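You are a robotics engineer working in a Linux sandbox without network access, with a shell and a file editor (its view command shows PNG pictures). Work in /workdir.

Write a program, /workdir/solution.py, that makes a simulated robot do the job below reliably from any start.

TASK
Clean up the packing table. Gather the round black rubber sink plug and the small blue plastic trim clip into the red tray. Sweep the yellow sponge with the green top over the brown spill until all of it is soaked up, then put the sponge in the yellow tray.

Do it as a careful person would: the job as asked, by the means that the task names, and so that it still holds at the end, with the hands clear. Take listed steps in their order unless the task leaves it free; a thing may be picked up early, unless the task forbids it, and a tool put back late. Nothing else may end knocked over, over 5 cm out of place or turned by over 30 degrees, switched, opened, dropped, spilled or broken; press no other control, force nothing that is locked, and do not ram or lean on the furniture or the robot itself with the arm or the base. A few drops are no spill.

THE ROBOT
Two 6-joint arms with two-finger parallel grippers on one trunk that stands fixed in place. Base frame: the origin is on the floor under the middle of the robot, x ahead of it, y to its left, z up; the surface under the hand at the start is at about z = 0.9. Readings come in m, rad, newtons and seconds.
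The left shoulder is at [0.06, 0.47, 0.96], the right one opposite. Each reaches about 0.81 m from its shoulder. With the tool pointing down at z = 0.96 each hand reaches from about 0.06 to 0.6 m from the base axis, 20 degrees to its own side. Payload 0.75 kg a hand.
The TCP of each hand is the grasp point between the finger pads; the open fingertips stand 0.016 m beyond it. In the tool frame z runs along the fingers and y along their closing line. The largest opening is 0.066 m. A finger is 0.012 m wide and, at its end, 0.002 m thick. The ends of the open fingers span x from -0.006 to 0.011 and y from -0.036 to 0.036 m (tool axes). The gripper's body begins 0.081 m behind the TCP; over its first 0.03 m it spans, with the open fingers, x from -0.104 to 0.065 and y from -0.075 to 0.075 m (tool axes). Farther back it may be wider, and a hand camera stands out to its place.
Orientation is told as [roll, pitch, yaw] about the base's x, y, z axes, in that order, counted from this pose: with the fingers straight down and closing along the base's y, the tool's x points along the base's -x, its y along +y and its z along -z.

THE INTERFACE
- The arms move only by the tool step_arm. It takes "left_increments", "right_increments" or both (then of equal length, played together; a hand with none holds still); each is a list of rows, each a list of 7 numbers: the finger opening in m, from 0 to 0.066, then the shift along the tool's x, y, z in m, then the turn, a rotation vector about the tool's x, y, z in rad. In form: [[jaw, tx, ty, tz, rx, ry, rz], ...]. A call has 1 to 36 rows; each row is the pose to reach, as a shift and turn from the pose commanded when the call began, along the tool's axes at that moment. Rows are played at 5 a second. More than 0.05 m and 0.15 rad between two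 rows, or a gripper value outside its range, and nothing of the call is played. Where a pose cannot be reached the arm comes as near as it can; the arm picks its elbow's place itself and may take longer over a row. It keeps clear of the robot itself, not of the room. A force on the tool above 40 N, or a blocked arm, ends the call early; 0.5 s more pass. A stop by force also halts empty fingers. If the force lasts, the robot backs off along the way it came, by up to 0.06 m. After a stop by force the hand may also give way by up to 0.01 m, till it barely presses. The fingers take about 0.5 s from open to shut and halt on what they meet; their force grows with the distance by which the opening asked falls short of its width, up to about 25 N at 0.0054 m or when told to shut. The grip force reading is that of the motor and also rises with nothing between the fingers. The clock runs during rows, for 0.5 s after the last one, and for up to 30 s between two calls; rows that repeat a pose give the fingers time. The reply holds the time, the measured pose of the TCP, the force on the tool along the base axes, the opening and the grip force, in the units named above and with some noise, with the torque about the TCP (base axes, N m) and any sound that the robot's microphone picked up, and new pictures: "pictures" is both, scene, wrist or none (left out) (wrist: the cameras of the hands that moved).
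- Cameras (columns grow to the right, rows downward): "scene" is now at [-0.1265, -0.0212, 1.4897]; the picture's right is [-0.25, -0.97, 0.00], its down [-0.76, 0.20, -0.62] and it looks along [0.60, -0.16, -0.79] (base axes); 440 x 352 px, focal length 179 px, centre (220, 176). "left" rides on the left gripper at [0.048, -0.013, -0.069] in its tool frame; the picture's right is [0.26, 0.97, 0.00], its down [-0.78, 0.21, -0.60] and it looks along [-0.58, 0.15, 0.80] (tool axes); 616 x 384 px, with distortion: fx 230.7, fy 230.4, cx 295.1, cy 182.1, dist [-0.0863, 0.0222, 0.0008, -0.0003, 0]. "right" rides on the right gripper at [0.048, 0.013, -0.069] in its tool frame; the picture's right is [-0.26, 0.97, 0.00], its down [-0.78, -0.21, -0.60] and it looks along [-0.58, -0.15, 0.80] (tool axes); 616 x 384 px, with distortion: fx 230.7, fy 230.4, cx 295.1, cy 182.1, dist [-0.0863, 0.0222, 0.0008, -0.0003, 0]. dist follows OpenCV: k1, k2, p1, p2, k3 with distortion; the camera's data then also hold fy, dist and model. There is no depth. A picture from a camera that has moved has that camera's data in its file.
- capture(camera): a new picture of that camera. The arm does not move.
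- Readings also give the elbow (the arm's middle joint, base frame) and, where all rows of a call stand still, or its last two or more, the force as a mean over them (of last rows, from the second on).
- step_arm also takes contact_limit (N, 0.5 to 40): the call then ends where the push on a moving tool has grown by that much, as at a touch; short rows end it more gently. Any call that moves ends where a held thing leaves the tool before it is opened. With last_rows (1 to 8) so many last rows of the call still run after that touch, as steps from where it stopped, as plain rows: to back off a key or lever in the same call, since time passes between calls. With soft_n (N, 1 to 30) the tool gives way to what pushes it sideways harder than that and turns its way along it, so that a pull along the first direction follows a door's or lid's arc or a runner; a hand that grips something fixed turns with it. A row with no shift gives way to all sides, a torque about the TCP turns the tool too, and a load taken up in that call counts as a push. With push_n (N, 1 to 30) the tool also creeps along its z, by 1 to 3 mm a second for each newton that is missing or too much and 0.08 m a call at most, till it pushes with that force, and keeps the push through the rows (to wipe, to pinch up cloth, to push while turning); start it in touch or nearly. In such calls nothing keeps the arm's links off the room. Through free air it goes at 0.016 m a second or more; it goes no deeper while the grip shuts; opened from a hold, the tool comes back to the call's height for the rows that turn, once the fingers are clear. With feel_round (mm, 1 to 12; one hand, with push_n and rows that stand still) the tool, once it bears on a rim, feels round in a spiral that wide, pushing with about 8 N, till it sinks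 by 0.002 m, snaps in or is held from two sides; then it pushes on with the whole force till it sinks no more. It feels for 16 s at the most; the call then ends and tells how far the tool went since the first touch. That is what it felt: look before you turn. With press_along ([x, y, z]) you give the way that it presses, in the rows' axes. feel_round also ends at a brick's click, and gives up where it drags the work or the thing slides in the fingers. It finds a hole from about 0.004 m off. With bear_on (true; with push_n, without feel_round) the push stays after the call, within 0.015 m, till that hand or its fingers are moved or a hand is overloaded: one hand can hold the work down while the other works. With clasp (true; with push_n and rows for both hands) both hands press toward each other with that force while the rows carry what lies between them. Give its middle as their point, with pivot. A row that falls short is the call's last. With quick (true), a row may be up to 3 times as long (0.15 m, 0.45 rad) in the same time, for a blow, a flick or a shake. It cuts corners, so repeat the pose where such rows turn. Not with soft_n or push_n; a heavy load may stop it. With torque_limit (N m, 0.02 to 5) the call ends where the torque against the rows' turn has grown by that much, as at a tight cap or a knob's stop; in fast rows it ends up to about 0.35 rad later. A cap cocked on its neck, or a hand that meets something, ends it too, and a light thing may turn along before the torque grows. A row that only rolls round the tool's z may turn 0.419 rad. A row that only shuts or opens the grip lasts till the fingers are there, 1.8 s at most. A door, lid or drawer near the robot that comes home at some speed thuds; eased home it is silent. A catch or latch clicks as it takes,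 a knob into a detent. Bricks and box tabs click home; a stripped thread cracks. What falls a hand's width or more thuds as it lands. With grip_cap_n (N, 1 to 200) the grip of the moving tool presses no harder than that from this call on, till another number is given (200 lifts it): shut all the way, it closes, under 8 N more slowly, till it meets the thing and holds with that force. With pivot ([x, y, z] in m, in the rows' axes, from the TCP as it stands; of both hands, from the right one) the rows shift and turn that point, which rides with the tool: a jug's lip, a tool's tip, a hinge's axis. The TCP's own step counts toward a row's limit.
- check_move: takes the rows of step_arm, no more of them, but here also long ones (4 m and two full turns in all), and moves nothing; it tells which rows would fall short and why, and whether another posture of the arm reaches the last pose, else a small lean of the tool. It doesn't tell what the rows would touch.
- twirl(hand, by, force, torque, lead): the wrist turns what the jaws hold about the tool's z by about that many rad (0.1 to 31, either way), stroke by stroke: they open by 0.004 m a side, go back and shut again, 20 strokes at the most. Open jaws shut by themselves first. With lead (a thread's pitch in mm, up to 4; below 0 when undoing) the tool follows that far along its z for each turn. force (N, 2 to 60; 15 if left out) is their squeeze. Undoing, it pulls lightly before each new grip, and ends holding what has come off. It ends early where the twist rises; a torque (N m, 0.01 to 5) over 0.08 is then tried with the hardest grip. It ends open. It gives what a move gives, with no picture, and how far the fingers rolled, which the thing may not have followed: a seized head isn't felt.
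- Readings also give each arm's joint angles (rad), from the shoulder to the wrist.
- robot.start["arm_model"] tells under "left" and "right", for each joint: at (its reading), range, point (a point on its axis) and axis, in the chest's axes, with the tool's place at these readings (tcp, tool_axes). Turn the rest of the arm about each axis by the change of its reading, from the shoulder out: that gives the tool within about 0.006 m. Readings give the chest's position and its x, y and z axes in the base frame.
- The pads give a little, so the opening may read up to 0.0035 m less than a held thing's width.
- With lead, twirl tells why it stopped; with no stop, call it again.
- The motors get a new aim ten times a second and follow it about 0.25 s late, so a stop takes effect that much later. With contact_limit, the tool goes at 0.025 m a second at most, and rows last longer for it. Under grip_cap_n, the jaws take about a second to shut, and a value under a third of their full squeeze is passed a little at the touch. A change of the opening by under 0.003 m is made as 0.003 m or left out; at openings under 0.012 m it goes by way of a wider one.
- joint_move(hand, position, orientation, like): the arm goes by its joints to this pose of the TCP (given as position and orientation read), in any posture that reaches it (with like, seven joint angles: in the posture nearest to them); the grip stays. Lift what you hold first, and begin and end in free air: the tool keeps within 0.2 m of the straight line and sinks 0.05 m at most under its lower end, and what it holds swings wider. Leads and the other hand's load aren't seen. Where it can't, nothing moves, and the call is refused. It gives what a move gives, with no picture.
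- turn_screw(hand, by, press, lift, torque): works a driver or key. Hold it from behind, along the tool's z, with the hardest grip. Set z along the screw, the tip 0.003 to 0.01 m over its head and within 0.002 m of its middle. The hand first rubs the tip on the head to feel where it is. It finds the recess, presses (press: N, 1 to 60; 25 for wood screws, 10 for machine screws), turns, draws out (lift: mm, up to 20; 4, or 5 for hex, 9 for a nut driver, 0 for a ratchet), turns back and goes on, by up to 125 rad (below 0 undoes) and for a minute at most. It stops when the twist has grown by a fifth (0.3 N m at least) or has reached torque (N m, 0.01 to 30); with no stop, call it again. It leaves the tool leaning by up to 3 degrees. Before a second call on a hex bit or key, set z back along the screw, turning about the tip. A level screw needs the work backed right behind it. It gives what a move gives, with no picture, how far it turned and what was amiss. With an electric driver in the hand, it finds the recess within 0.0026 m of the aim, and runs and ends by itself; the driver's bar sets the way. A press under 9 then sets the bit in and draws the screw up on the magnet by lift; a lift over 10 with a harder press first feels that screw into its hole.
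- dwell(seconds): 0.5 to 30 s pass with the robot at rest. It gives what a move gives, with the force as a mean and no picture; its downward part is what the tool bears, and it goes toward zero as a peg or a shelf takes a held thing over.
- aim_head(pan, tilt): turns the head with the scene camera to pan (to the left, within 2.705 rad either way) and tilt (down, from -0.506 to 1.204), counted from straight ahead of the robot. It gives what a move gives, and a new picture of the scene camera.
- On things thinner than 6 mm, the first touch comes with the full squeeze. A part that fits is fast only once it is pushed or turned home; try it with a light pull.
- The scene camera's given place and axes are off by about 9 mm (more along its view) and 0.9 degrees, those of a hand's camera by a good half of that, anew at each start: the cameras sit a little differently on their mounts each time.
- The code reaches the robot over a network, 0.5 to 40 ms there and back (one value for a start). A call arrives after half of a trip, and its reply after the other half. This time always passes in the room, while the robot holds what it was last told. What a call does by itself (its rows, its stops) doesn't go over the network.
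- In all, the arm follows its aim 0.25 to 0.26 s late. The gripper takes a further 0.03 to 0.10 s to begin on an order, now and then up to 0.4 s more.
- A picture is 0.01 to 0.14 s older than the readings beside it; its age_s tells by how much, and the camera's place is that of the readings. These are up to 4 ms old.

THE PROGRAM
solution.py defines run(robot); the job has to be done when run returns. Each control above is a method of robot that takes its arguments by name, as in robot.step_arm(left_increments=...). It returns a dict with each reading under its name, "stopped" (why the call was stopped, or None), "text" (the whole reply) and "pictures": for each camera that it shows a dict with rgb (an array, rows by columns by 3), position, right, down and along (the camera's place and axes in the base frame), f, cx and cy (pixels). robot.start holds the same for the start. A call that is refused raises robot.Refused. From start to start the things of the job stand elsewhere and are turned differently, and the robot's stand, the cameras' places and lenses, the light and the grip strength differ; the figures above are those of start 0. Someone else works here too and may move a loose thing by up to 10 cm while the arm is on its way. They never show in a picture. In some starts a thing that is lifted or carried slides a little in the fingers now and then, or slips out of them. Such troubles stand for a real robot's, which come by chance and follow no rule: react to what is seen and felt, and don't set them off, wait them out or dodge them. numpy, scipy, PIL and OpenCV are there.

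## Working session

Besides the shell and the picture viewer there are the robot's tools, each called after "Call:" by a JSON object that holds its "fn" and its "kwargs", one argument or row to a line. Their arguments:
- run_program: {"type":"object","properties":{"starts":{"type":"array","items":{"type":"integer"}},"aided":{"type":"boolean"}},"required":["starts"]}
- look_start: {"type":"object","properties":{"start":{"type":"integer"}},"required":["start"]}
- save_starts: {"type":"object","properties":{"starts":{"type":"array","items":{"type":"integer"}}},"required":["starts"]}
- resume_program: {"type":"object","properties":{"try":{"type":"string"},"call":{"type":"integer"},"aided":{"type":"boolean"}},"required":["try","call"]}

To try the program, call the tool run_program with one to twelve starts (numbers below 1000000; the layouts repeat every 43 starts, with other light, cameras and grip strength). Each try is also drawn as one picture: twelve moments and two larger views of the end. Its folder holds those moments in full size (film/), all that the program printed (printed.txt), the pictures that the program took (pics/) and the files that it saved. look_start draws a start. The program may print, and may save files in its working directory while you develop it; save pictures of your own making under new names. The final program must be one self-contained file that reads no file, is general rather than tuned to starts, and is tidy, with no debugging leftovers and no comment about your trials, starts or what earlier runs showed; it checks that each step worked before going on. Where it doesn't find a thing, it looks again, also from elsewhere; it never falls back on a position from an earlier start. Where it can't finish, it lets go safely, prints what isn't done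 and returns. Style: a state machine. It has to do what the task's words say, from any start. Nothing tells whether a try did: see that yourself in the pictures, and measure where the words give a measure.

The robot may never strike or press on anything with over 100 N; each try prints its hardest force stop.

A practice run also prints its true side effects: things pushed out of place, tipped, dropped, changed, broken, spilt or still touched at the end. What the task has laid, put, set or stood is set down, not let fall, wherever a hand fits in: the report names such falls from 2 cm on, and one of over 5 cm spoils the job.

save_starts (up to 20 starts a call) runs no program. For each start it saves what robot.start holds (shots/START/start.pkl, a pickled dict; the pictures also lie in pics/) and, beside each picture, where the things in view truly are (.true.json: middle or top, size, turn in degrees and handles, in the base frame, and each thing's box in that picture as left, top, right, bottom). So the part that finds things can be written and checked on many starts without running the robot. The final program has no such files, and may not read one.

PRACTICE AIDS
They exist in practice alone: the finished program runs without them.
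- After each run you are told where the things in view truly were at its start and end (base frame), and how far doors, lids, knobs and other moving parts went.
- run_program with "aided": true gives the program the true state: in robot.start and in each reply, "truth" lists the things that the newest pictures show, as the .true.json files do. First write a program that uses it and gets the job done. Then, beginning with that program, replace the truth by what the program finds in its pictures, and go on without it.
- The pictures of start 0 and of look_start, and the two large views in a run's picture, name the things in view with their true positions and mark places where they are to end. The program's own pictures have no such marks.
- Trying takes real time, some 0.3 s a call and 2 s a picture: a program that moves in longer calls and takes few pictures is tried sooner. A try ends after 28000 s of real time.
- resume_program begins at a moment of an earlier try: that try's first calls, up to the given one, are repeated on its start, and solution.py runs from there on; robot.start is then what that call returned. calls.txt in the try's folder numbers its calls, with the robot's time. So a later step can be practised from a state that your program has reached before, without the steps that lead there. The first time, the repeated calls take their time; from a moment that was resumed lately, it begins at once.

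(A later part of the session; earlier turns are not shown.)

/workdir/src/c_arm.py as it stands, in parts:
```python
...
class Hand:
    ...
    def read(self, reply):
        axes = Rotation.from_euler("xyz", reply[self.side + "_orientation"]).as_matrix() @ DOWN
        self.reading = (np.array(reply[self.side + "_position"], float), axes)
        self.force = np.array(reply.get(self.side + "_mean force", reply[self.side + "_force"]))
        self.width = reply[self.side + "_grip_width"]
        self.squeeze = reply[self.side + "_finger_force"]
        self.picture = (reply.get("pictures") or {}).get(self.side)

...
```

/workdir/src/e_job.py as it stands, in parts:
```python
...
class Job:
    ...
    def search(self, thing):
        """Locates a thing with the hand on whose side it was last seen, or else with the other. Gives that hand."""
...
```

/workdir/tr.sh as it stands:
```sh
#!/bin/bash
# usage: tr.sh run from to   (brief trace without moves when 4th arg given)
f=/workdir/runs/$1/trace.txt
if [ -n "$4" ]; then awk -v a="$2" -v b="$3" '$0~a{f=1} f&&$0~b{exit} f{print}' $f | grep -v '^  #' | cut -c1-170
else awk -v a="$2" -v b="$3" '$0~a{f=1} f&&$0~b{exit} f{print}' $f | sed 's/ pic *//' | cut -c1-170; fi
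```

```bash
cd /workdir; for s in 371 377; do echo == $s; grep STATE runs/068_start$s/trace.txt | cut -c7- | tr '\n' ' '; echo; grep -B9 -A12 "SETBACK the trim clip slipped" runs/068_start$s/trace.txt | grep -v "fit " | sed 's/ pic *//' | cut -c1-150; done; grep "see red" runs/068_start377/trace.txt | cut -c1-50
```

```text
== 371
SURVEY FIND_PART PICK_PART SET_DOWN_PART FIND_PART FIND_PART PICK_PART SET_DOWN_PART FIND_PART PICK_PART SET_DOWN_PART FIND_PART FIND_TRAY FIND_TRAY MAP_SPILL FIND_SPONGE PICK_SPONGE WIPE CHECK_SPILL STOW_SPONGE SEAT_SPONGE LEAVE_SPONGE FIND_SPONGE WITHDRAW 
  #45 l t=81.3 n=3 p=[0.3248, 0.1809, 0.9276] o=[0.016, -0.035, -1.662] F=[0.61, -2.1, 6.13] w=0.0427 ff=0.1
  #46 l t=82.5 n=3 p=[0.324, 0.1822, 0.9175] o=[0.012, -0.031, -1.658] F=[0.25, 0.28, 7.97] w=0.0427 ff=0.2
  #47 l t=83.6 n=3 p=[0.3243, 0.1823, 0.9174] o=[0.012, -0.033, -1.656] F=[0.82, -0.64, 17.06] w=0.0431 ff=0.5
  #48 l t=84.5 n=2 p=[0.3242, 0.1823, 0.9175] o=[0.012, -0.033, -1.656] F=[-1.4, 1.8, 7.8] w=0.043 ff=0.6
    lowered, off [ 0.0005  0.0007  0.0052 -0.002   0.0035  0.0002]
  #49 l t=86.7 n=3 p=[0.3212, 0.1826, 0.917] o=[0.0, -0.028, -1.651] F=[-4.27, 3.43, 6.51] w=0.02 ff=14.1{'grip_cap_n': 15}  
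  #50 l t=87.6 n=2 p=[0.3199, 0.1853, 0.9182] o=[-0.012, -0.016, -1.651] F=[-3.5, 3.6, -6.0] w=0.0203 ff=5.7{'grip_cap_n': 4}  
STATE SET_DOWN_PART
  #51 l t=89.4 n=13 p=[0.332, 0.1698, 1.0034] o=[-0.011, -0.012, -1.503] F=[11.6, -12.1, 2.4] w=0.002 ff=0.0stopped in row 6 (left hand): the held thi
SETBACK the trim clip slipped out of the fingers
  #52 l t=90.7 n=3 p=[0.3318, 0.1705, 1.0027] o=[-0.01, -0.011, -1.51] F=[10.1, -11.92, 1.47] w=0.01 ff=0.1
  #53 l t=92.0 n=2 p=[0.3318, 0.1707, 1.0029] o=[-0.01, -0.011, -1.51] F=[8.38, -9.38, -0.16] w=0.0658 ff=0.1
STATE FIND_PART
  #54 l t=94.4 n=9 p=[0.3718, 0.1037, 1.0912] o=[-0.015, -0.106, -0.873] F=[-12.39, 15.49, -9.91] w=0.0658 ff=0.0
    see red tray  [0.3999 0.0791 1.6915] twist [ 2.5 -1.7  0. ] rise 0.0038
  #55 l t=96.5 n=7 p=[0.3223, 0.1809, 1.0427] o=[-0.051, -0.009, -0.836] F=[11.21, -13.03, 4.62] w=0.0658 ff=0.1
    see trim clip  [0.3199 0.1957 2.7453] twist [ 2.5 -2.   0. ] rise 0.0075
    hands left left left left
STATE PICK_PART
    choose: slack 0.0350 room 0.0180 cost 0.0004
== 377
SURVEY FIND_PART PICK_PART SET_DOWN_PART FIND_PART FIND_PART PICK_PART SHIFT_PART FIND_PART PICK_PART SET_DOWN_PART FIND_PART PICK_PART SET_DOWN_PART FIND_PART FIND_TRAY MAP_SPILL FIND_SPONGE FREE_SPONGE FIND_SPONGE PICK_SPONGE WIPE CHECK_SPILL STOW_SPONGE SEAT_SPONGE LEAVE_SPONGE UNHOOK_SPONGE LEAVE_SPONGE FIND_SPONGE WITHDRAW 
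  #64 l t=120.0 n=3 p=[0.3565, 0.1843, 0.9263] o=[-0.019, -0.021, -1.985] F=[2.82, -2.15, 6.66] w=0.0413 ff=0.0
  #65 l t=121.2 n=3 p=[0.3574, 0.1835, 0.9174] o=[-0.019, -0.021, -1.986] F=[2.65, -1.84, 6.42] w=0.0413 ff=0.1
  #66 l t=122.3 n=3 p=[0.3577, 0.1836, 0.9163] o=[-0.019, -0.021, -1.99] F=[4.3, -3.77, 14.7] w=0.0417 ff=1.2
  #67 l t=123.3 n=2 p=[0.3576, 0.1836, 0.9163] o=[-0.019, -0.021, -1.99] F=[3.4, -2.2, 10.3] w=0.0417 ff=0.5
    lowered, off [ 0.0006 -0.0006  0.0032 -0.0024  0.0003 -0.0008]
  #68 l t=125.6 n=3 p=[0.3566, 0.1839, 0.9164] o=[-0.023, -0.017, -1.99] F=[0.57, -0.63, 9.37] w=0.0203 ff=14.5{'grip_cap_n': 15}  
  #69 l t=126.6 n=2 p=[0.3541, 0.1862, 0.9181] o=[-0.044, -0.01, -1.991] F=[-8.8, 8.6, -4.8] w=0.0207 ff=3.4{'grip_cap_n': 4}  
STATE SET_DOWN_PART
  #70 l t=128.7 n=20 p=[0.3661, 0.2013, 0.9962] o=[-0.052, 0.002, -1.704] F=[4.5, -3.5, 3.0] w=0.0 ff=23.8stopped in row 7 (left hand): the held thing
SETBACK the trim clip slipped out of the fingers
  #71 l t=130.1 n=3 p=[0.3649, 0.202, 0.9964] o=[-0.056, 0.007, -1.705] F=[0.64, 0.14, 0.96] w=0.0059 ff=0.0
  #72 l t=131.0 n=2 p=[0.3649, 0.202, 0.9964] o=[-0.054, 0.007, -1.705] F=[-1.7, 1.7, -1.9] w=0.0059 ff=0.1
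  #73 l t=132.8 n=2 p=[0.3648, 0.2015, 0.9964] o=[-0.056, 0.003, -1.705] F=[0.44, -0.59, 0.82] w=0.0659 ff=0.1
STATE FIND_PART
  #74 l t=136.1 n=14 p=[0.4248, 0.273, 1.0847] o=[-0.026, 0.019, -0.498] F=[-17.38, 8.78, -11.4] w=0.0659 ff=0.1
    see red tray  [0.4414 0.2641 0.152 ] twist [ 1.3 -1.6  0. ] rise 0.0051
    in tray? trim clip [0.349  0.1929 0.    ] 0.88 beyond 0.0524
    in tray? trim clip [ 0.6535 -0.2524  3.1416] 0.44 beyond 0.4392
  #75 l t=138.6 n=9 p=[0.3588, 0.2083, 1.034] o=[-0.038, 0.03, -0.721] F=[14.45, -11.79, 4.4] w=0.0659 ff=0.0
    see trim clip  [0.3495 0.1943 0.0594] twist [ 1.3 -1.3  0. ] rise 0.0040
    see red tray  [0.4127 0.268  3.0233] twist [ 1
    see red tray  [0.4125 0.2678 1.4529] twist [ 1
    see red tray  [0.4068 0.2675 3.0151] twist [ 1
    see red tray  [0.4076 0.2679 1.4457] twist [ 1
    see red tray  [0.4428 0.2651 0.1472] twist [ 1
    see red tray  [0.4414 0.2641 0.152 ] twist [ 1
    see red tray  [0.4391 0.264  1.7205] twist [ 1
    see red tray  [0.4408 0.2688 1.7195] twist [ 1
    see red tray  [0.4374 0.2763 1.76  ] twist [ 0
```

```bash
cd /workdir; ./tr.sh 068_start372 'STATE WIPE' 'STATE STOW' | grep -v "fit " | cut -c1-190 | head -60; grep watched runs/068_*/trace.txt | awk '{print $1,$3,$4,$5}' | sed 's/runs.068_start//; s/.trace.txt://' | tr -d '[]' | awk '{a[$1]=a[$1] sprintf(" (%.0f,%.0f)",$2,$3)} END{for(k in a) print k,a[k]}' | sort
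```

```text
STATE WIPE
    choose: slack 0.0350 room 0.0000 cost -0.0196
  #155 r t=309.6 n=33 p=[0.4192, -0.3086, 0.9577] o=[0.04, -0.463, 0.922] F=[2.6, 1.1, 7.9] w=0.0559 ff=2.8
  #156 r t=310.5 n=2 p=[0.4215, -0.3079, 0.9335] o=[0.044, -0.464, 0.915] F=[2.5, 0.5, 7.9] w=0.0562 ff=2.5
  #157 r t=311.4 n=2 p=[0.4225, -0.308, 0.9299] o=[0.035, -0.473, 0.916] F=[2.0, -0.2, 11.3] w=0.0562 ff=3.1
  #158 r t=313.7 n=9 p=[0.456, -0.2593, 0.9262] o=[0.04, -0.464, 0.911] F=[-15.5, -7.5, 1.3] w=0.0562 ff=3.2
  #159 r t=316.0 n=9 p=[0.422, -0.3017, 0.9233] o=[0.04, -0.472, 0.922] F=[15.4, 8.0, 6.5] w=0.0562 ff=2.8
  #160 r t=316.9 n=2 p=[0.4142, -0.2995, 0.9231] o=[0.031, -0.471, 0.915] F=[16.1, 1.3, 6.8] w=0.0562 ff=3.5
  #161 r t=319.1 n=8 p=[0.439, -0.2591, 0.9232] o=[0.038, -0.464, 0.909] F=[-15.0, -9.3, 5.1] w=0.0562 ff=2.9
  #162 r t=321.2 n=8 p=[0.4133, -0.2912, 0.9231] o=[0.033, -0.48, 0.932] F=[15.7, 9.8, 9.5] w=0.0562 ff=3.0
  #163 r t=322.1 n=2 p=[0.4049, -0.2906, 0.9231] o=[0.026, -0.48, 0.913] F=[19.7, 2.1, 9.4] w=0.0562 ff=3.3
  #164 r t=323.8 n=7 p=[0.414, -0.272, 0.9234] o=[0.04, -0.468, 0.904] F=[11.9, 5.3, 4.2] w=0.0513 ff=4.5stopped in row 7 (right hand): the force on the tool passed its l
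SETBACK the right arm was stopped on its way
  #165 r t=324.9 n=3 p=[0.4116, -0.2739, 0.9636] o=[0.054, -0.445, 0.897] F=[-0.3, 0.2, -11.3] w=0.0517 ff=4.7
STATE WIPE
    choose: slack 0.0350 room 0.0000 cost -0.0198
  #166 r t=327.0 n=6 p=[0.4074, -0.3084, 0.9566] o=[0.054, -0.459, 0.707] F=[2.2, 1.0, 7.0] w=0.0513 ff=5.0
  #167 r t=327.9 n=2 p=[0.4097, -0.3073, 0.9323] o=[0.059, -0.447, 0.705] F=[2.4, 0.0, 6.4] w=0.0513 ff=4.8
  #168 r t=328.9 n=2 p=[0.4084, -0.3075, 0.9259] o=[0.05, -0.459, 0.709] F=[2.0, 0.5, 8.3] w=0.0517 ff=4.6
  #169 r t=331.2 n=9 p=[0.4507, -0.2708, 0.9236] o=[0.052, -0.455, 0.705] F=[-13.9, -6.3, -0.1] w=0.0517 ff=4.6
  #170 r t=333.5 n=9 p=[0.4113, -0.3039, 0.9229] o=[0.05, -0.466, 0.717] F=[15.9, 8.2, 6.5] w=0.0513 ff=4.7
  #171 r t=334.4 n=2 p=[0.4042, -0.2997, 0.9226] o=[0.042, -0.464, 0.709] F=[16.9, 0.5, 7.7] w=0.0521 ff=6.4
  #172 r t=336.7 n=9 p=[0.4393, -0.2583, 0.9229] o=[0.052, -0.457, 0.705] F=[-13.9, -8.4, 1.0] w=0.0517 ff=4.2
  #173 r t=339.0 n=9 p=[0.4006, -0.292, 0.9228] o=[0.049, -0.466, 0.716] F=[15.3, 8.7, 6.3] w=0.0517 ff=4.7
  #174 r t=340.0 n=2 p=[0.3933, -0.2882, 0.9224] o=[0.04, -0.466, 0.708] F=[16.5, 0.9, 8.4] w=0.0521 ff=6.1
  #175 r t=342.1 n=8 p=[0.4223, -0.2541, 0.9225] o=[0.054, -0.455, 0.701] F=[-13.6, -8.7, 4.7] w=0.0517 ff=5.4
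  #176 r t=344.2 n=8 p=[0.391, -0.2817, 0.9226] o=[0.049, -0.468, 0.717] F=[13.7, 9.2, 5.1] w=0.0513 ff=4.2
  #177 r t=345.1 n=2 p=[0.3833, -0.2769, 0.9222] o=[0.042, -0.466, 0.707] F=[15.0, 1.4, 7.9] w=0.0517 ff=6.1
  #178 r t=346.3 n=6 p=[0.3869, -0.2688, 0.9223] o=[0.047, -0.457, 0.702] F=[8.0, 4.9, 4.9] w=0.0517 ff=4.5stopped in row 4 (right hand): the force on the tool passed its
SETBACK the right arm was stopped on its way
  #179 r t=347.4 n=3 p=[0.3824, -0.2725, 0.9648] o=[0.054, -0.435, 0.7] F=[-0.1, 0.6, -10.8] w=0.0517 ff=4.2
STATE WIPE
    choose: slack 0.0350 room 0.0000 cost -0.0200
  #180 r t=349.6 n=6 p=[0.3995, -0.3067, 0.9567] o=[0.071, -0.452, 0.503] F=[0.8, 1.7, 7.8] w=0.0513 ff=4.3
  #181 r t=350.5 n=2 p=[0.4009, -0.3048, 0.9326] o=[0.065, -0.435, 0.505] F=[1.8, 0.6, 7.3] w=0.0513 ff=4.2
  #182 r t=351.4 n=2 p=[0.3997, -0.305, 0.9269] o=[0.064, -0.448, 0.506] F=[1.6, 1.3, 7.9] w=0.0517 ff=4.3
  #183 r t=353.7 n=9 p=[0.4458, -0.2782, 0.9228] o=[0.07, -0.443, 0.501] F=[-13.0, -7.4, -1.2] w=0.0517 ff=4.7
  #184 r t=356.1 n=9 p=[0.4026, -0.3012, 0.9226] o=[0.068, -0.449, 0.507] F=[14.2, 7.9, 5.2] w=0.0513 ff=4.2
  #185 r t=357.0 n=2 p=[0.3962, -0.2952, 0.922] o=[0.061, -0.447, 0.501] F=[14.4, 0.8, 5.2] w=0.0517 ff=5.6
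  #186 r t=359.3 n=9 p=[0.4393, -0.2625, 0.9227] o=[0.07, -0.443, 0.501] F=[-13.7, -6.7, -0.2] w=0.0517 ff=4.9
  #187 r t=361.6 n=9 p=[0.3945, -0.2874, 0.9222] o=[0.066, -0.448, 0.51] F=[13.9, 7.5, 5.5] w=0.0517 ff=4.4
  #188 r t=362.5 n=2 p=[0.39, -0.2803, 0.9217] o=[0.059, -0.447, 0.501] F=[13.0, -1.3, 8.2] w=0.0521 ff=6.4
  #189 r t=364.8 n=9 p=[0.4309, -0.249, 0.9224] o=[0.071, -0.445, 0.496] F=[-13.8, -7.5, 0.3] w=0.0517 ff=4.5
  #190 r t=367.1 n=9 p=[0.388, -0.2735, 0.922] o=[0.065, -0.452, 0.51] F=[15.0, 8.0, 5.1] w=0.0517 ff=4.8
  #191 r t=368.1 n=2 p=[0.3817, -0.2653, 0.9215] o=[0.058, -0.448, 0.501] F=[12.1, -0.9, 7.9] w=0.0521 ff=6.3
  #192 r t=370.0 n=7 p=[0.4076, -0.2431, 0.9219] o=[0.068, -0.443, 0.499] F=[-14.5, -8.3, 2.6] w=0.0517 ff=4.9
  #193 r t=371.9 n=7 p=[0.3789, -0.2595, 0.9218] o=[0.066, -0.449, 0.504] F=[14.8, 8.9, 5.6] w=0.0517 ff=5.1
  #194 r t=372.8 n=2 p=[0.371, -0.2504, 0.9213] o=[0.059, -0.447, 0.501] F=[12.1, 0.9, 5.7] w=0.0517 ff=5.5
  #195 r t=374.5 n=6 p=[0.3966, -0.2295, 0.9216] o=[0.068, -0.445, 0.504] F=[-13.6, -6.5, 1.0] w=0.0517 ff=4.3
  #196 r t=376.3 n=6 p=[0.3708, -0.2467, 0.9215] o=[0.064, -0.449, 0.506] F=[14.1, 8.6, 5.3] w=0.0517 ff=4.9
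  #197 r t=377.4 n=3 p=[0.3619, -0.2515, 0.9522] o=[0.064, -0.412, 0.504] F=[0.2, -0.7, -10.8] w=0.0517 ff=4.3
STATE CHECK_SPILL
    choose: slack 0.0350 room 0.0249 cost 0.0000
  #198 r t=380.7 n=14 p=[0.4228, -0.4279, 0.9948] o=[0.085, -0.41, 0.072] F=[-11.56, -0.2, -5.61] w=0.0517 ff=4.4
    ahead 0.0126569535449313 0.007946609064841403
  #199 l t=384.8 n=17 p=[0.3674, -0.1323, 1.0014] o=[-0.037, -0.78, -1.073] F=[-5.4, 12.2, 0.5] w=0.0661 ff=0.1
    see red tray  [ 0.5021 -0.1252  0.0367] twist [ 0.  -2.9  0. ] rise 0.0029
    remains 0 
  #200 l t=388.9 n=17 p=[0.3325, 0.2646, 1.0869] o=[-0.035, 0.045, -1.005] F=[12.12, -10.19, 4.67] w=0.0661 ff=0.1
368  (0,-0) (-1,0) (-0,-2)
369  (0,-1) (-0,-1) (3,-3)
370  (-0,-0) (1,-2)
371  (0,0) (-0,0) (2,-3)
372  (-4,3) (-1,2) (-3,1)
373  (-2,2) (-0,-3)
374  (-0,-0) (1,-1) (7,-8)
375  (2,-1) (3,-4) (4,-8)
376  (1,0) (-1,0) (2,-5)
377  (0,1) (-0,1) (-2,-5)
378  (-0,0) (-0,2) (3,-3)
379  (1,3) (-0,3) (2,-2)
```

```bash
cd /workdir; ./tr.sh 068_start377 'in tray. sink plug.*beyond -' 'STATE SET_DOWN' | grep -v "fit " | cut -c1-130 | head -48; ls runs/068_start377/pics | grep png | head -30 | tr '\n' ' '; echo; ls runs/068_start371/pics | grep png | head -30 | tr '\n' ' '; echo;  ls runs/068_start372/pics | grep png | tail -22 | tr '\n' ' '
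```

```text
    in tray? sink plug [0.4305 0.2402 0.    ] 0.95 beyond -0.0119
STATE FIND_PART
  #31 l t=58.1 n=4 p=[0.3922, 0.2772, 1.0831] o=[-0.035, -0.014, -0.529] F=[-0.77, 0.93, 1.06] w=0.0659 ff=0.1
    see red tray  [0.4076 0.2679 1.4457] twist [ 1.9 -0.8  0. ] rise 0.0061
    in tray? trim clip [ 0.6146 -0.2635  1.5708] 0.56 beyond 0.4099
  #32 l t=61.5 n=13 p=[0.2986, 0.1217, 1.0953] o=[-0.036, 0.009, -0.005] F=[-11.39, 16.45, -11.81] w=0.0659 ff=0.1
  #33 l t=64.2 n=11 p=[0.2938, 0.2625, 1.0364] o=[-0.035, -0.002, -0.728] F=[11.24, -10.43, 5.2] w=0.0659 ff=0.1
    see trim clip  [0.3002 0.2477 7.4   ] twist [ 1.9 -0.8  0. ] rise 0.0063
    hands left left left left
STATE PICK_PART
    choose: slack 0.0350 room 0.0113 cost 0.0093
  #34 l t=70.2 n=24 p=[0.2719, 0.2116, 0.9847] o=[-0.028, -0.482, 0.934] F=[1.5, -2.5, 7.3] w=0.0659 ff=0.0
    see trim clip  [0.3011 0.2568 1.1943] twist [ 1.1 -0.4  0. ] rise 0.0024
    choose: slack 0.0350 room 0.0153 cost 0.0103
  #35 l t=74.8 n=17 p=[0.3026, 0.2547, 0.96] o=[-0.026, -0.019, -0.376] F=[2.1, -2.1, 7.2] w=0.0659 ff=0.1
    see trim clip  [0.3007 0.2465 1.141 ] twist [ 0.6 -0.2  0. ] rise 0.0025
  #36 l t=77.3 n=1 p=[0.302, 0.2549, 0.9591] o=[-0.024, -0.018, -0.375] F=[0.28, -0.24, 5.0] w=0.0421 ff=0.0
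  #37 l t=78.5 n=3 p=[0.2991, 0.2493, 0.9459] o=[-0.014, 0.012, -0.377] F=[-7.61, 7.19, -0.08] w=0.0421 ff=0.0
  #38 l t=79.6 n=3 p=[0.3025, 0.2434, 0.9393] o=[-0.019, -0.01, -0.377] F=[1.85, -0.66, 6.37] w=0.0421 ff=0.1
  #39 l t=80.8 n=3 p=[0.3006, 0.2461, 0.9298] o=[-0.012, -0.004, -0.377] F=[2.35, -1.83, 6.68] w=0.0421 ff=0.1
  #40 l t=81.9 n=3 p=[0.301, 0.2456, 0.9208] o=[-0.012, -0.005, -0.377] F=[1.89, -2.39, 6.87] w=0.0421 ff=0.1
  #41 l t=83.1 n=3 p=[0.3013, 0.2458, 0.9164] o=[-0.012, -0.005, -0.375] F=[1.42, -2.53, 7.53] w=0.0421 ff=0.1
  #42 l t=84.2 n=3 p=[0.3014, 0.2458, 0.9163] o=[-0.012, -0.009, -0.375] F=[3.48, -4.48, 22.13] w=0.0425 ff=0.4
  #43 l t=85.2 n=2 p=[0.3012, 0.246, 0.9164] o=[-0.012, -0.007, -0.377] F=[-1.4, 0.0, 0.8] w=0.0417 ff=0.0
    lowered, off [ 0.0005 -0.0005  0.0029 -0.0003  0.0059 -0.0002]
  #44 l t=87.1 n=3 p=[0.2995, 0.2479, 0.9165] o=[-0.009, 0.005, -0.377] F=[-2.35, 1.93, 3.62] w=0.0226 ff=14.5{'grip_cap_n': 15}  
  #45 l t=88.1 n=2 p=[0.2969, 0.2494, 0.9184] o=[0.002, 0.023, -0.375] F=[-4.7, 4.5, -5.9] w=0.0222 ff=3.1{'grip_cap_n': 4}  
STATE SHIFT_PART
    choose: slack 0.0350 room -0.0076 cost 0.0484
  #46 l t=89.4 n=4 p=[0.2969, 0.2494, 0.9206] o=[0.005, 0.028, -0.375] F=[-4.5, 3.3, -8.5] w=0.0222 ff=3.2
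  #47 l t=90.8 n=4 p=[0.2971, 0.2496, 0.9236] o=[0.007, 0.035, -0.375] F=[-2.2, 1.7, -9.8] w=0.0222 ff=3.2
  #48 l t=93.3 n=10 p=[0.3566, 0.1916, 0.9355] o=[-0.019, -0.016, -0.375] F=[-6.8, 6.6, 1.1] w=0.0222 ff=3.2
  #49 l t=94.5 n=3 p=[0.3562, 0.1913, 0.9261] o=[-0.009, 0.005, -0.382] F=[-11.73, 10.55, -1.17] w=0.0222 ff=3.0
  #50 l t=95.6 n=3 p=[0.3578, 0.1892, 0.9233] o=[-0.012, -0.002, -0.38] F=[-3.31, 2.71, 3.86] w=0.0222 ff=2.9
  #51 l t=96.8 n=3 p=[0.3592, 0.188, 0.9197] o=[-0.014, -0.005, -0.38] F=[0.18, -0.2, 6.51] w=0.0222 ff=2.3
  #52 l t=97.9 n=3 p=[0.3596, 0.1878, 0.9177] o=[-0.016, -0.009, -0.38] F=[2.67, -2.68, 9.86] w=0.0226 ff=3.1
  #53 l t=98.9 n=2 p=[0.3596, 0.1878, 0.9175] o=[-0.016, -0.009, -0.38] F=[1.1, -0.4, 7.0] w=0.0226 ff=3.0
    lowered, off [ 0.0035 -0.0035  0.001  -0.0032  0.014  -0.007 ]
  #54 l t=101.0 n=3 p=[0.3597, 0.1875, 0.9174] o=[-0.016, -0.011, -0.38] F=[2.53, -2.39, 1.72] w=0.0374 ff=0.1
  #55 l t=102.4 n=4 p=[0.3559, 0.1907, 0.9844] o=[0.001, 0.038, -0.384] F=[-0.6, 0.9, -8.3] w=0.0374 ff=0.0
  #56 l t=104.2 n=1 p=[0.3561, 0.1906, 0.9845] o=[0.002, 0.037, -0.384] F=[3.34, -2.8, 2.3] w=0.0655 ff=0.0{'grip_cap_n': 200}  
STATE FIND_PART
  #57 l t=106.3 n=8 p=[0.3929, 0.2751, 1.0696] o=[-0.017, 0.033, -0.524] F=[-0.59, 0.4, -9.5] w=0.0655 ff=0.1
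    see red tray  [0.4428 0.2651 0.1472] twist [ 1.8 -1.8  0. ] rise 0.0057
    in tray? trim clip [0.3622 0.1843 1.2217] 0.88 beyond 0.0496
  #58 l t=108.5 n=7 p=[0.3518, 0.1975, 1.0457] o=[-0.044, -0.012, -0.752] F=[2.82, -1.81, 7.69] w=0.0655 ff=0.1
    see trim clip  [0.3628 0.1888 1.1317] twist [ 2.1 -2.   0. ] rise 0.0040
    hands left left left left
000_left.png 000_right.png 000_scene.png 001_left.png 002_right.png 004_scene.png 005_left.png 006_left.png 008_left.png 009_left.png 021_left.png 038_left.png 039_left.png 041_left.png 042_left.png 044_left.png 046_left.png 073_left.png 074_left.png 076_left.png 077_left.png 089_left.png 094_left.png 096_left.png 097_left.png 098_left.png 111_left.png 126_left.png 129_right.png 130_right.png 
000_left.png 000_right.png 000_scene.png 001_left.png 002_right.png 004_scene.png 005_left.png 006_left.png 008_left.png 009_left.png 024_left.png 045_left.png 046_left.png 047_left.png 049_left.png 050_left.png 052_left.png 064_left.png 068_left.png 069_left.png 071_left.png 072_left.png 085_left.png 101_left.png 104_right.png 105_right.png 109_right.png 110_right.png 111_left.png 115_scene.png 
171_right.png 173_right.png 174_right.png 175_right.png 176_right.png 177_right.png 179_right.png 180_right.png 181_right.png 182_right.png 183_right.png 187_right.png 236_right.png 237_left.png 241_left.png 242_right.png 243_left.png 252_left.png 256_right.png 268_right.png 273_right.png 275_right.png 
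```

```bash
cd /workdir; python3 - <<'E'
from PIL import Image,ImageDraw
L=[('068_start371','101_left',(130,0,470,212)),('068_start377','126_left',(130,0,470,212)),('068_start372','237_left',None),('068_start372','236_right',None)]
o=Image.new('RGB',(1232,2*384))
for i,(r,n,c) in enumerate(L):
    im=Image.open(f'runs/{r}/pics/{n}.png').convert('RGB')
    if c: im=im.crop(c).resize((616,384))
    ImageDraw.Draw(im).text((2,2),r+n,fill=(255,0,255)); o.paste(im,(616*(i%2),384*(i//2)))
o.save('tmp/b.png')
E
./tr.sh 068_start372 'STATE MAP_SP' 'STATE WIPE' b | grep -v "fit \|slide" | cut -c1-130 | head -24; grep -o "stopped in row 7.*" runs/068_start372/trace.txt
```

```text
STATE MAP_SPILL
    spill None [ 0.4279 -0.2682] [0.06  0.066] 808
    see red tray  [ 0.4938 -0.134   1.6035] twist [ 0.1 -2.8  0. ] rise 0.0029
    spill left [ 0.4287 -0.2571] [0.058 0.068] 743
    see red tray  [ 0.4832 -0.1298  0.0461] twist [-3.3 -0.5  0.1] rise 0.0058
    spill right [ 0.4193 -0.2566] [0.064 0.076] 936
STATE FIND_SPONGE
    lie [ 0.4205 -0.3888  0.9345] [ 0.0038 -0.0252] tilt 1.5
    see sponge  [ 0.4207 -0.3918  1.2122] twist [-4.5 -0.6  0.2] rise 0.0035
    carton [ 0.4361 -0.6162  1.5708] [ 0.44   -0.6017  1.6527] 0.52
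    choose: slack 0.0350 room 0.0539 cost 0.0047
STATE PICK_SPONGE
    see sponge  [ 0.4122 -0.3956  1.2009] twist [-4.  -0.6  0.2] rise 0.0040
    see sponge  [ 0.4106 -0.3946  1.1938] twist [-3.6 -0.4  0.2] rise 0.0037
    see sponge  [ 0.4108 -0.3945  1.1918] twist [-3.6 -0.3  0.2] rise 0.0040
    see sponge  [ 0.4107 -0.3943  1.19  ] twist [-3.6 -0.2  0.2] rise 0.0034
    see sponge  [ 0.4107 -0.3946  4.3306] twist [-3.6 -0.4  0.2] rise 0.0038
    see sponge  [ 0.4106 -0.3944  1.1865] twist [-3.5 -0.3  0.2] rise 0.0035
    see sponge  [ 0.4109 -0.3953  1.195 ] twist [-3.5 -0.4  0.2] rise 0.0037
    see sponge  [ 0.4116 -0.3968  1.2138] twist [-3.6 -0.2  0.2] rise 0.0036
    see sponge  [ 0.4117 -0.3963  1.2128] twist [-3.7 -0.1  0.2] rise 0.0031
    see sponge  [ 0.4128 -0.3989  4.4055] twist [-3.7 -0.1  0.2] rise 0.0034
    see sponge  [ 0.4126 -0.3989  4.4041] twist [-3.7 -0.   0.2] rise 0.0035
    ahead 0.005621524135098532 0.017717805476178225
stopped in row 7 (right hand): the force on the tool passed its limit at 40 N (the readings are from after the stop); the commanded pose is now the measured one 
```

View /workdir/tmp/b.png

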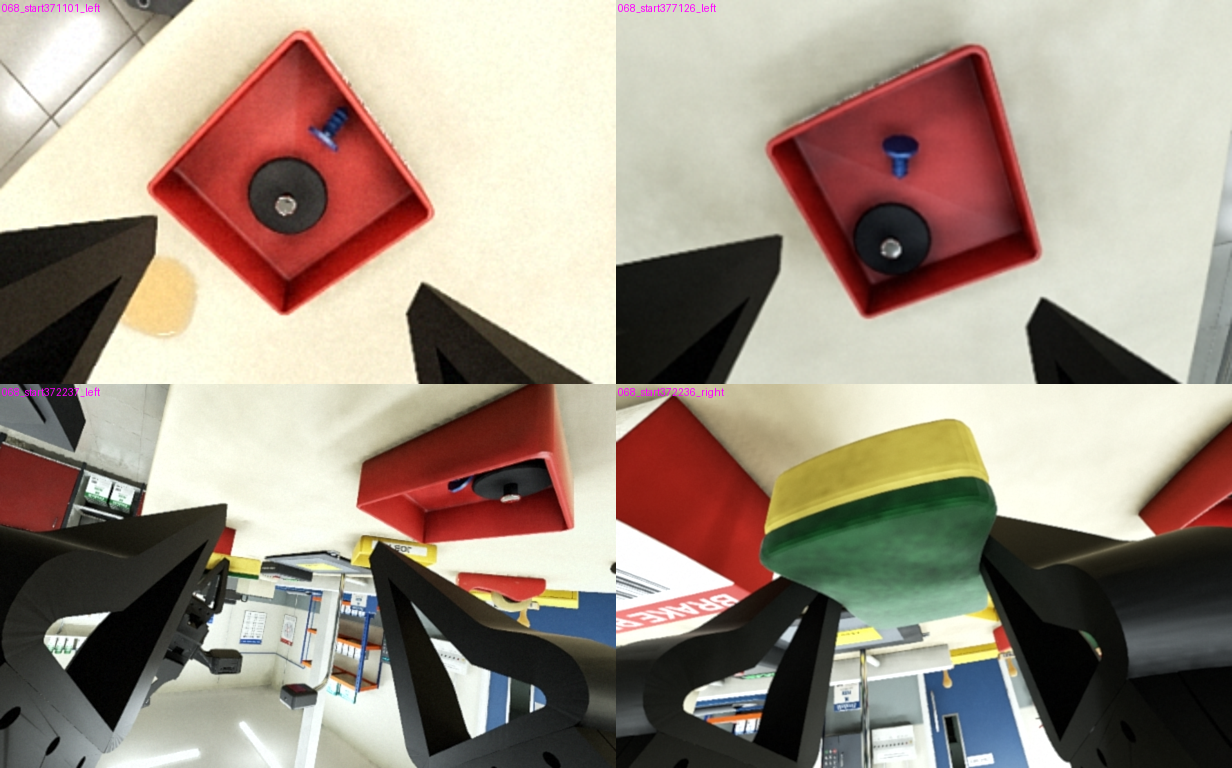

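```bash
cd /workdir; cat > dev/setdown.py <<'E'
import glob,re,sys
for f in sorted(g for r in sys.argv[1:] for g in glob.glob(f'/workdir/runs/{r}_*/trace.txt')):
    L=open(f).read().splitlines(); st=''; out=None
    for i,l in enumerate(L):
        if l.startswith('STATE'): st=l[6:]
        if st=='SET_DOWN_PART' and 'lowered' in l:
            ms=[re.search(r'p=\[.*?, .*?, (.*?)\] o=\[.*?, (.*?),.*F=\[.*?, .*?, (.*?)\] w=([\d.]+)',x) for x in L[i-5:i+2]]
            ms=[m for m in ms if m]
            if float(ms[-2][4])<0.03: out='%s lean %.2f off %s '%(f.split('/')[3][4:],-float(ms[-1][2]),l.split('[')[1].split()[2])+' '.join('%.1f/%.0f'%((float(m[1])-0.9)*1000,float(m[3])) for m in ms)+' w=%s'%ms[-2][4]
    print(out)
E
python3 dev/setdown.py 068 066 | cut -c1-120; grep -A3 "STATE SET_DOWN" runs/068_start377/trace.txt | tail -4 | cut -c1-140; grep -A5 "STATE SET_DOWN" runs/068_start371/trace.txt | tail -5 | cut -c1-140
```

```text
start356 lean 0.02 off 0.0036 24.1/2 23.9/6 23.8/9 23.8/11 23.9/9 24.0/9 w=0.0182
start357 lean 0.15 off 0.0057 38.4/5 29.2/6 23.6/8 23.4/17 23.7/4 23.8/4 w=0.0206
start358 lean 0.25 off 0.0067 23.8/1 21.6/0 21.4/5 20.9/12 20.9/12 21.2/1 w=0.0218
start359 lean 0.33 off 0.0039 22.1/6 22.0/7 21.9/8 21.9/10 21.8/11 22.2/2 w=0.0202
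start360 lean 0.17 off 0.0043 33.5/6 24.6/5 20.8/7 18.8/12 18.9/10 19.1/5 w=0.0207
start361 lean -0.02 off 0.0039 35.5/6 25.5/6 19.7/7 19.4/17 19.5/6 19.7/2 w=0.0214
start362 lean 0.47 off 0.0057 42.9/6 33.0/6 23.1/7 22.6/11 22.5/6 22.7/-0 w=0.0203
start363 lean -0.00 off 0.0065 32.5/6 21.0/6 19.2/8 19.1/16 19.2/9 19.4/2 w=0.0208
start364 lean 0.03 off 0.0038 25.6/5 23.1/2 21.5/6 19.7/15 19.8/9 19.8/8 w=0.0201
start365 lean 0.09 off 0.0088 42.6/7 33.2/6 23.1/6 20.9/12 21.0/6 21.3/2 w=0.019
start366 lean -0.00 off 0.0048 39.2/6 29.6/6 20.4/6 19.8/16 19.9/4 19.8/7 w=0.019
start367 lean 0.05 off 0.0035 33.5/5 27.1/6 20.0/5 19.5/14 19.4/4 19.8/-4 w=0.0205
start368 lean 0.05 off 0.004 37.7/5 28.7/6 21.2/7 21.0/16 21.1/5 21.1/2 w=0.0209
start369 lean 0.04 off 0.0037 35.6/6 26.0/6 22.0/6 20.6/10 20.6/3 20.6/3 w=0.0199
start370 lean 0.00 off 0.0057 33.5/6 23.8/6 18.7/11 18.8/18 18.9/7 19.1/1 w=0.0211
start371 lean 0.08 off 0.0034 41.9/6 30.4/5 22.5/5 21.5/13 21.5/9 21.9/-1 w=0.0203
start372 lean 0.34 off 0.0038 27.1/6 23.3/8 23.0/9 22.7/12 22.7/8 22.6/10 w=0.0205
start373 lean 0.16 off 0.0063 27.0/3 19.3/6 19.3/9 19.4/11 19.4/3 19.6/-0 w=0.0213
start374 lean 0.01 off 0.0047 37.3/7 26.2/6 20.0/9 19.9/18 20.0/11 20.2/-1 w=0.0208
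start375 lean 0.67 off 0.0069 30.0/0 30.1/7 28.9/4 28.5/11 28.3/8 28.4/-1 w=0.0209
start376 lean 0.72 off 0.0077 35.4/2 32.9/9 33.1/6 32.9/12 33.0/6 32.9/2 w=0.0205
start377 lean 0.01 off 0.0046 36.7/4 27.6/6 20.5/8 20.2/18 20.3/8 20.5/1 w=0.0203
start378 lean 0.00 off 0.0049 36.8/6 27.0/6 21.4/8 21.3/16 21.4/5 21.5/2 w=0.0209
start379 lean 0.33 off 0.0033 25.6/3 24.5/6 24.3/8 24.2/11 24.3/6 24.3/9 w=0.0208
STATE SET_DOWN_PART
  #88 l t=160.2 n=11 p=[0.405, 0.2829, 0.9992] o=[-0.032, 0.033, -0.499] F=[13.36, -7.81, 2.1] w=0.0203 ff=4.4 pic   
    fit red tray [0.4391 0.264  1.7205] err [0.4 1. ] 0.0014 match 0.54 misfit 0.27 shown 0.56 belied 0.08
    see red tray  [0.4391 0.264  1.7205] twist [ 1.5 -0.1  0. ] rise 0.0034
  #68 l t=117.6 n=11 p=[0.3704, 0.1147, 1.0164] o=[-0.052, -0.038, -0.854] F=[-11.64, 13.38, -6.46] w=0.0204 ff=5.5 pic   
    fit red tray [0.3985 0.08   1.7039] err [ 1.7 -0.1] -0.0026 match 0.60 misfit 0.65 shown 0.66 belied 0.04
    see red tray  [0.3985 0.08   1.7039] twist [ 4.4 -1.8 -0. ] rise 0.0010
    choose: slack 0.0350 room 0.0031 cost -0.0145
  #69 l t=121.8 n=9 p=[0.3843, 0.1135, 1.0106] o=[-0.029, -0.088, -1.438] F=[2.9, -3.7, 5.4] w=0.0204 ff=5.1 pic   
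```

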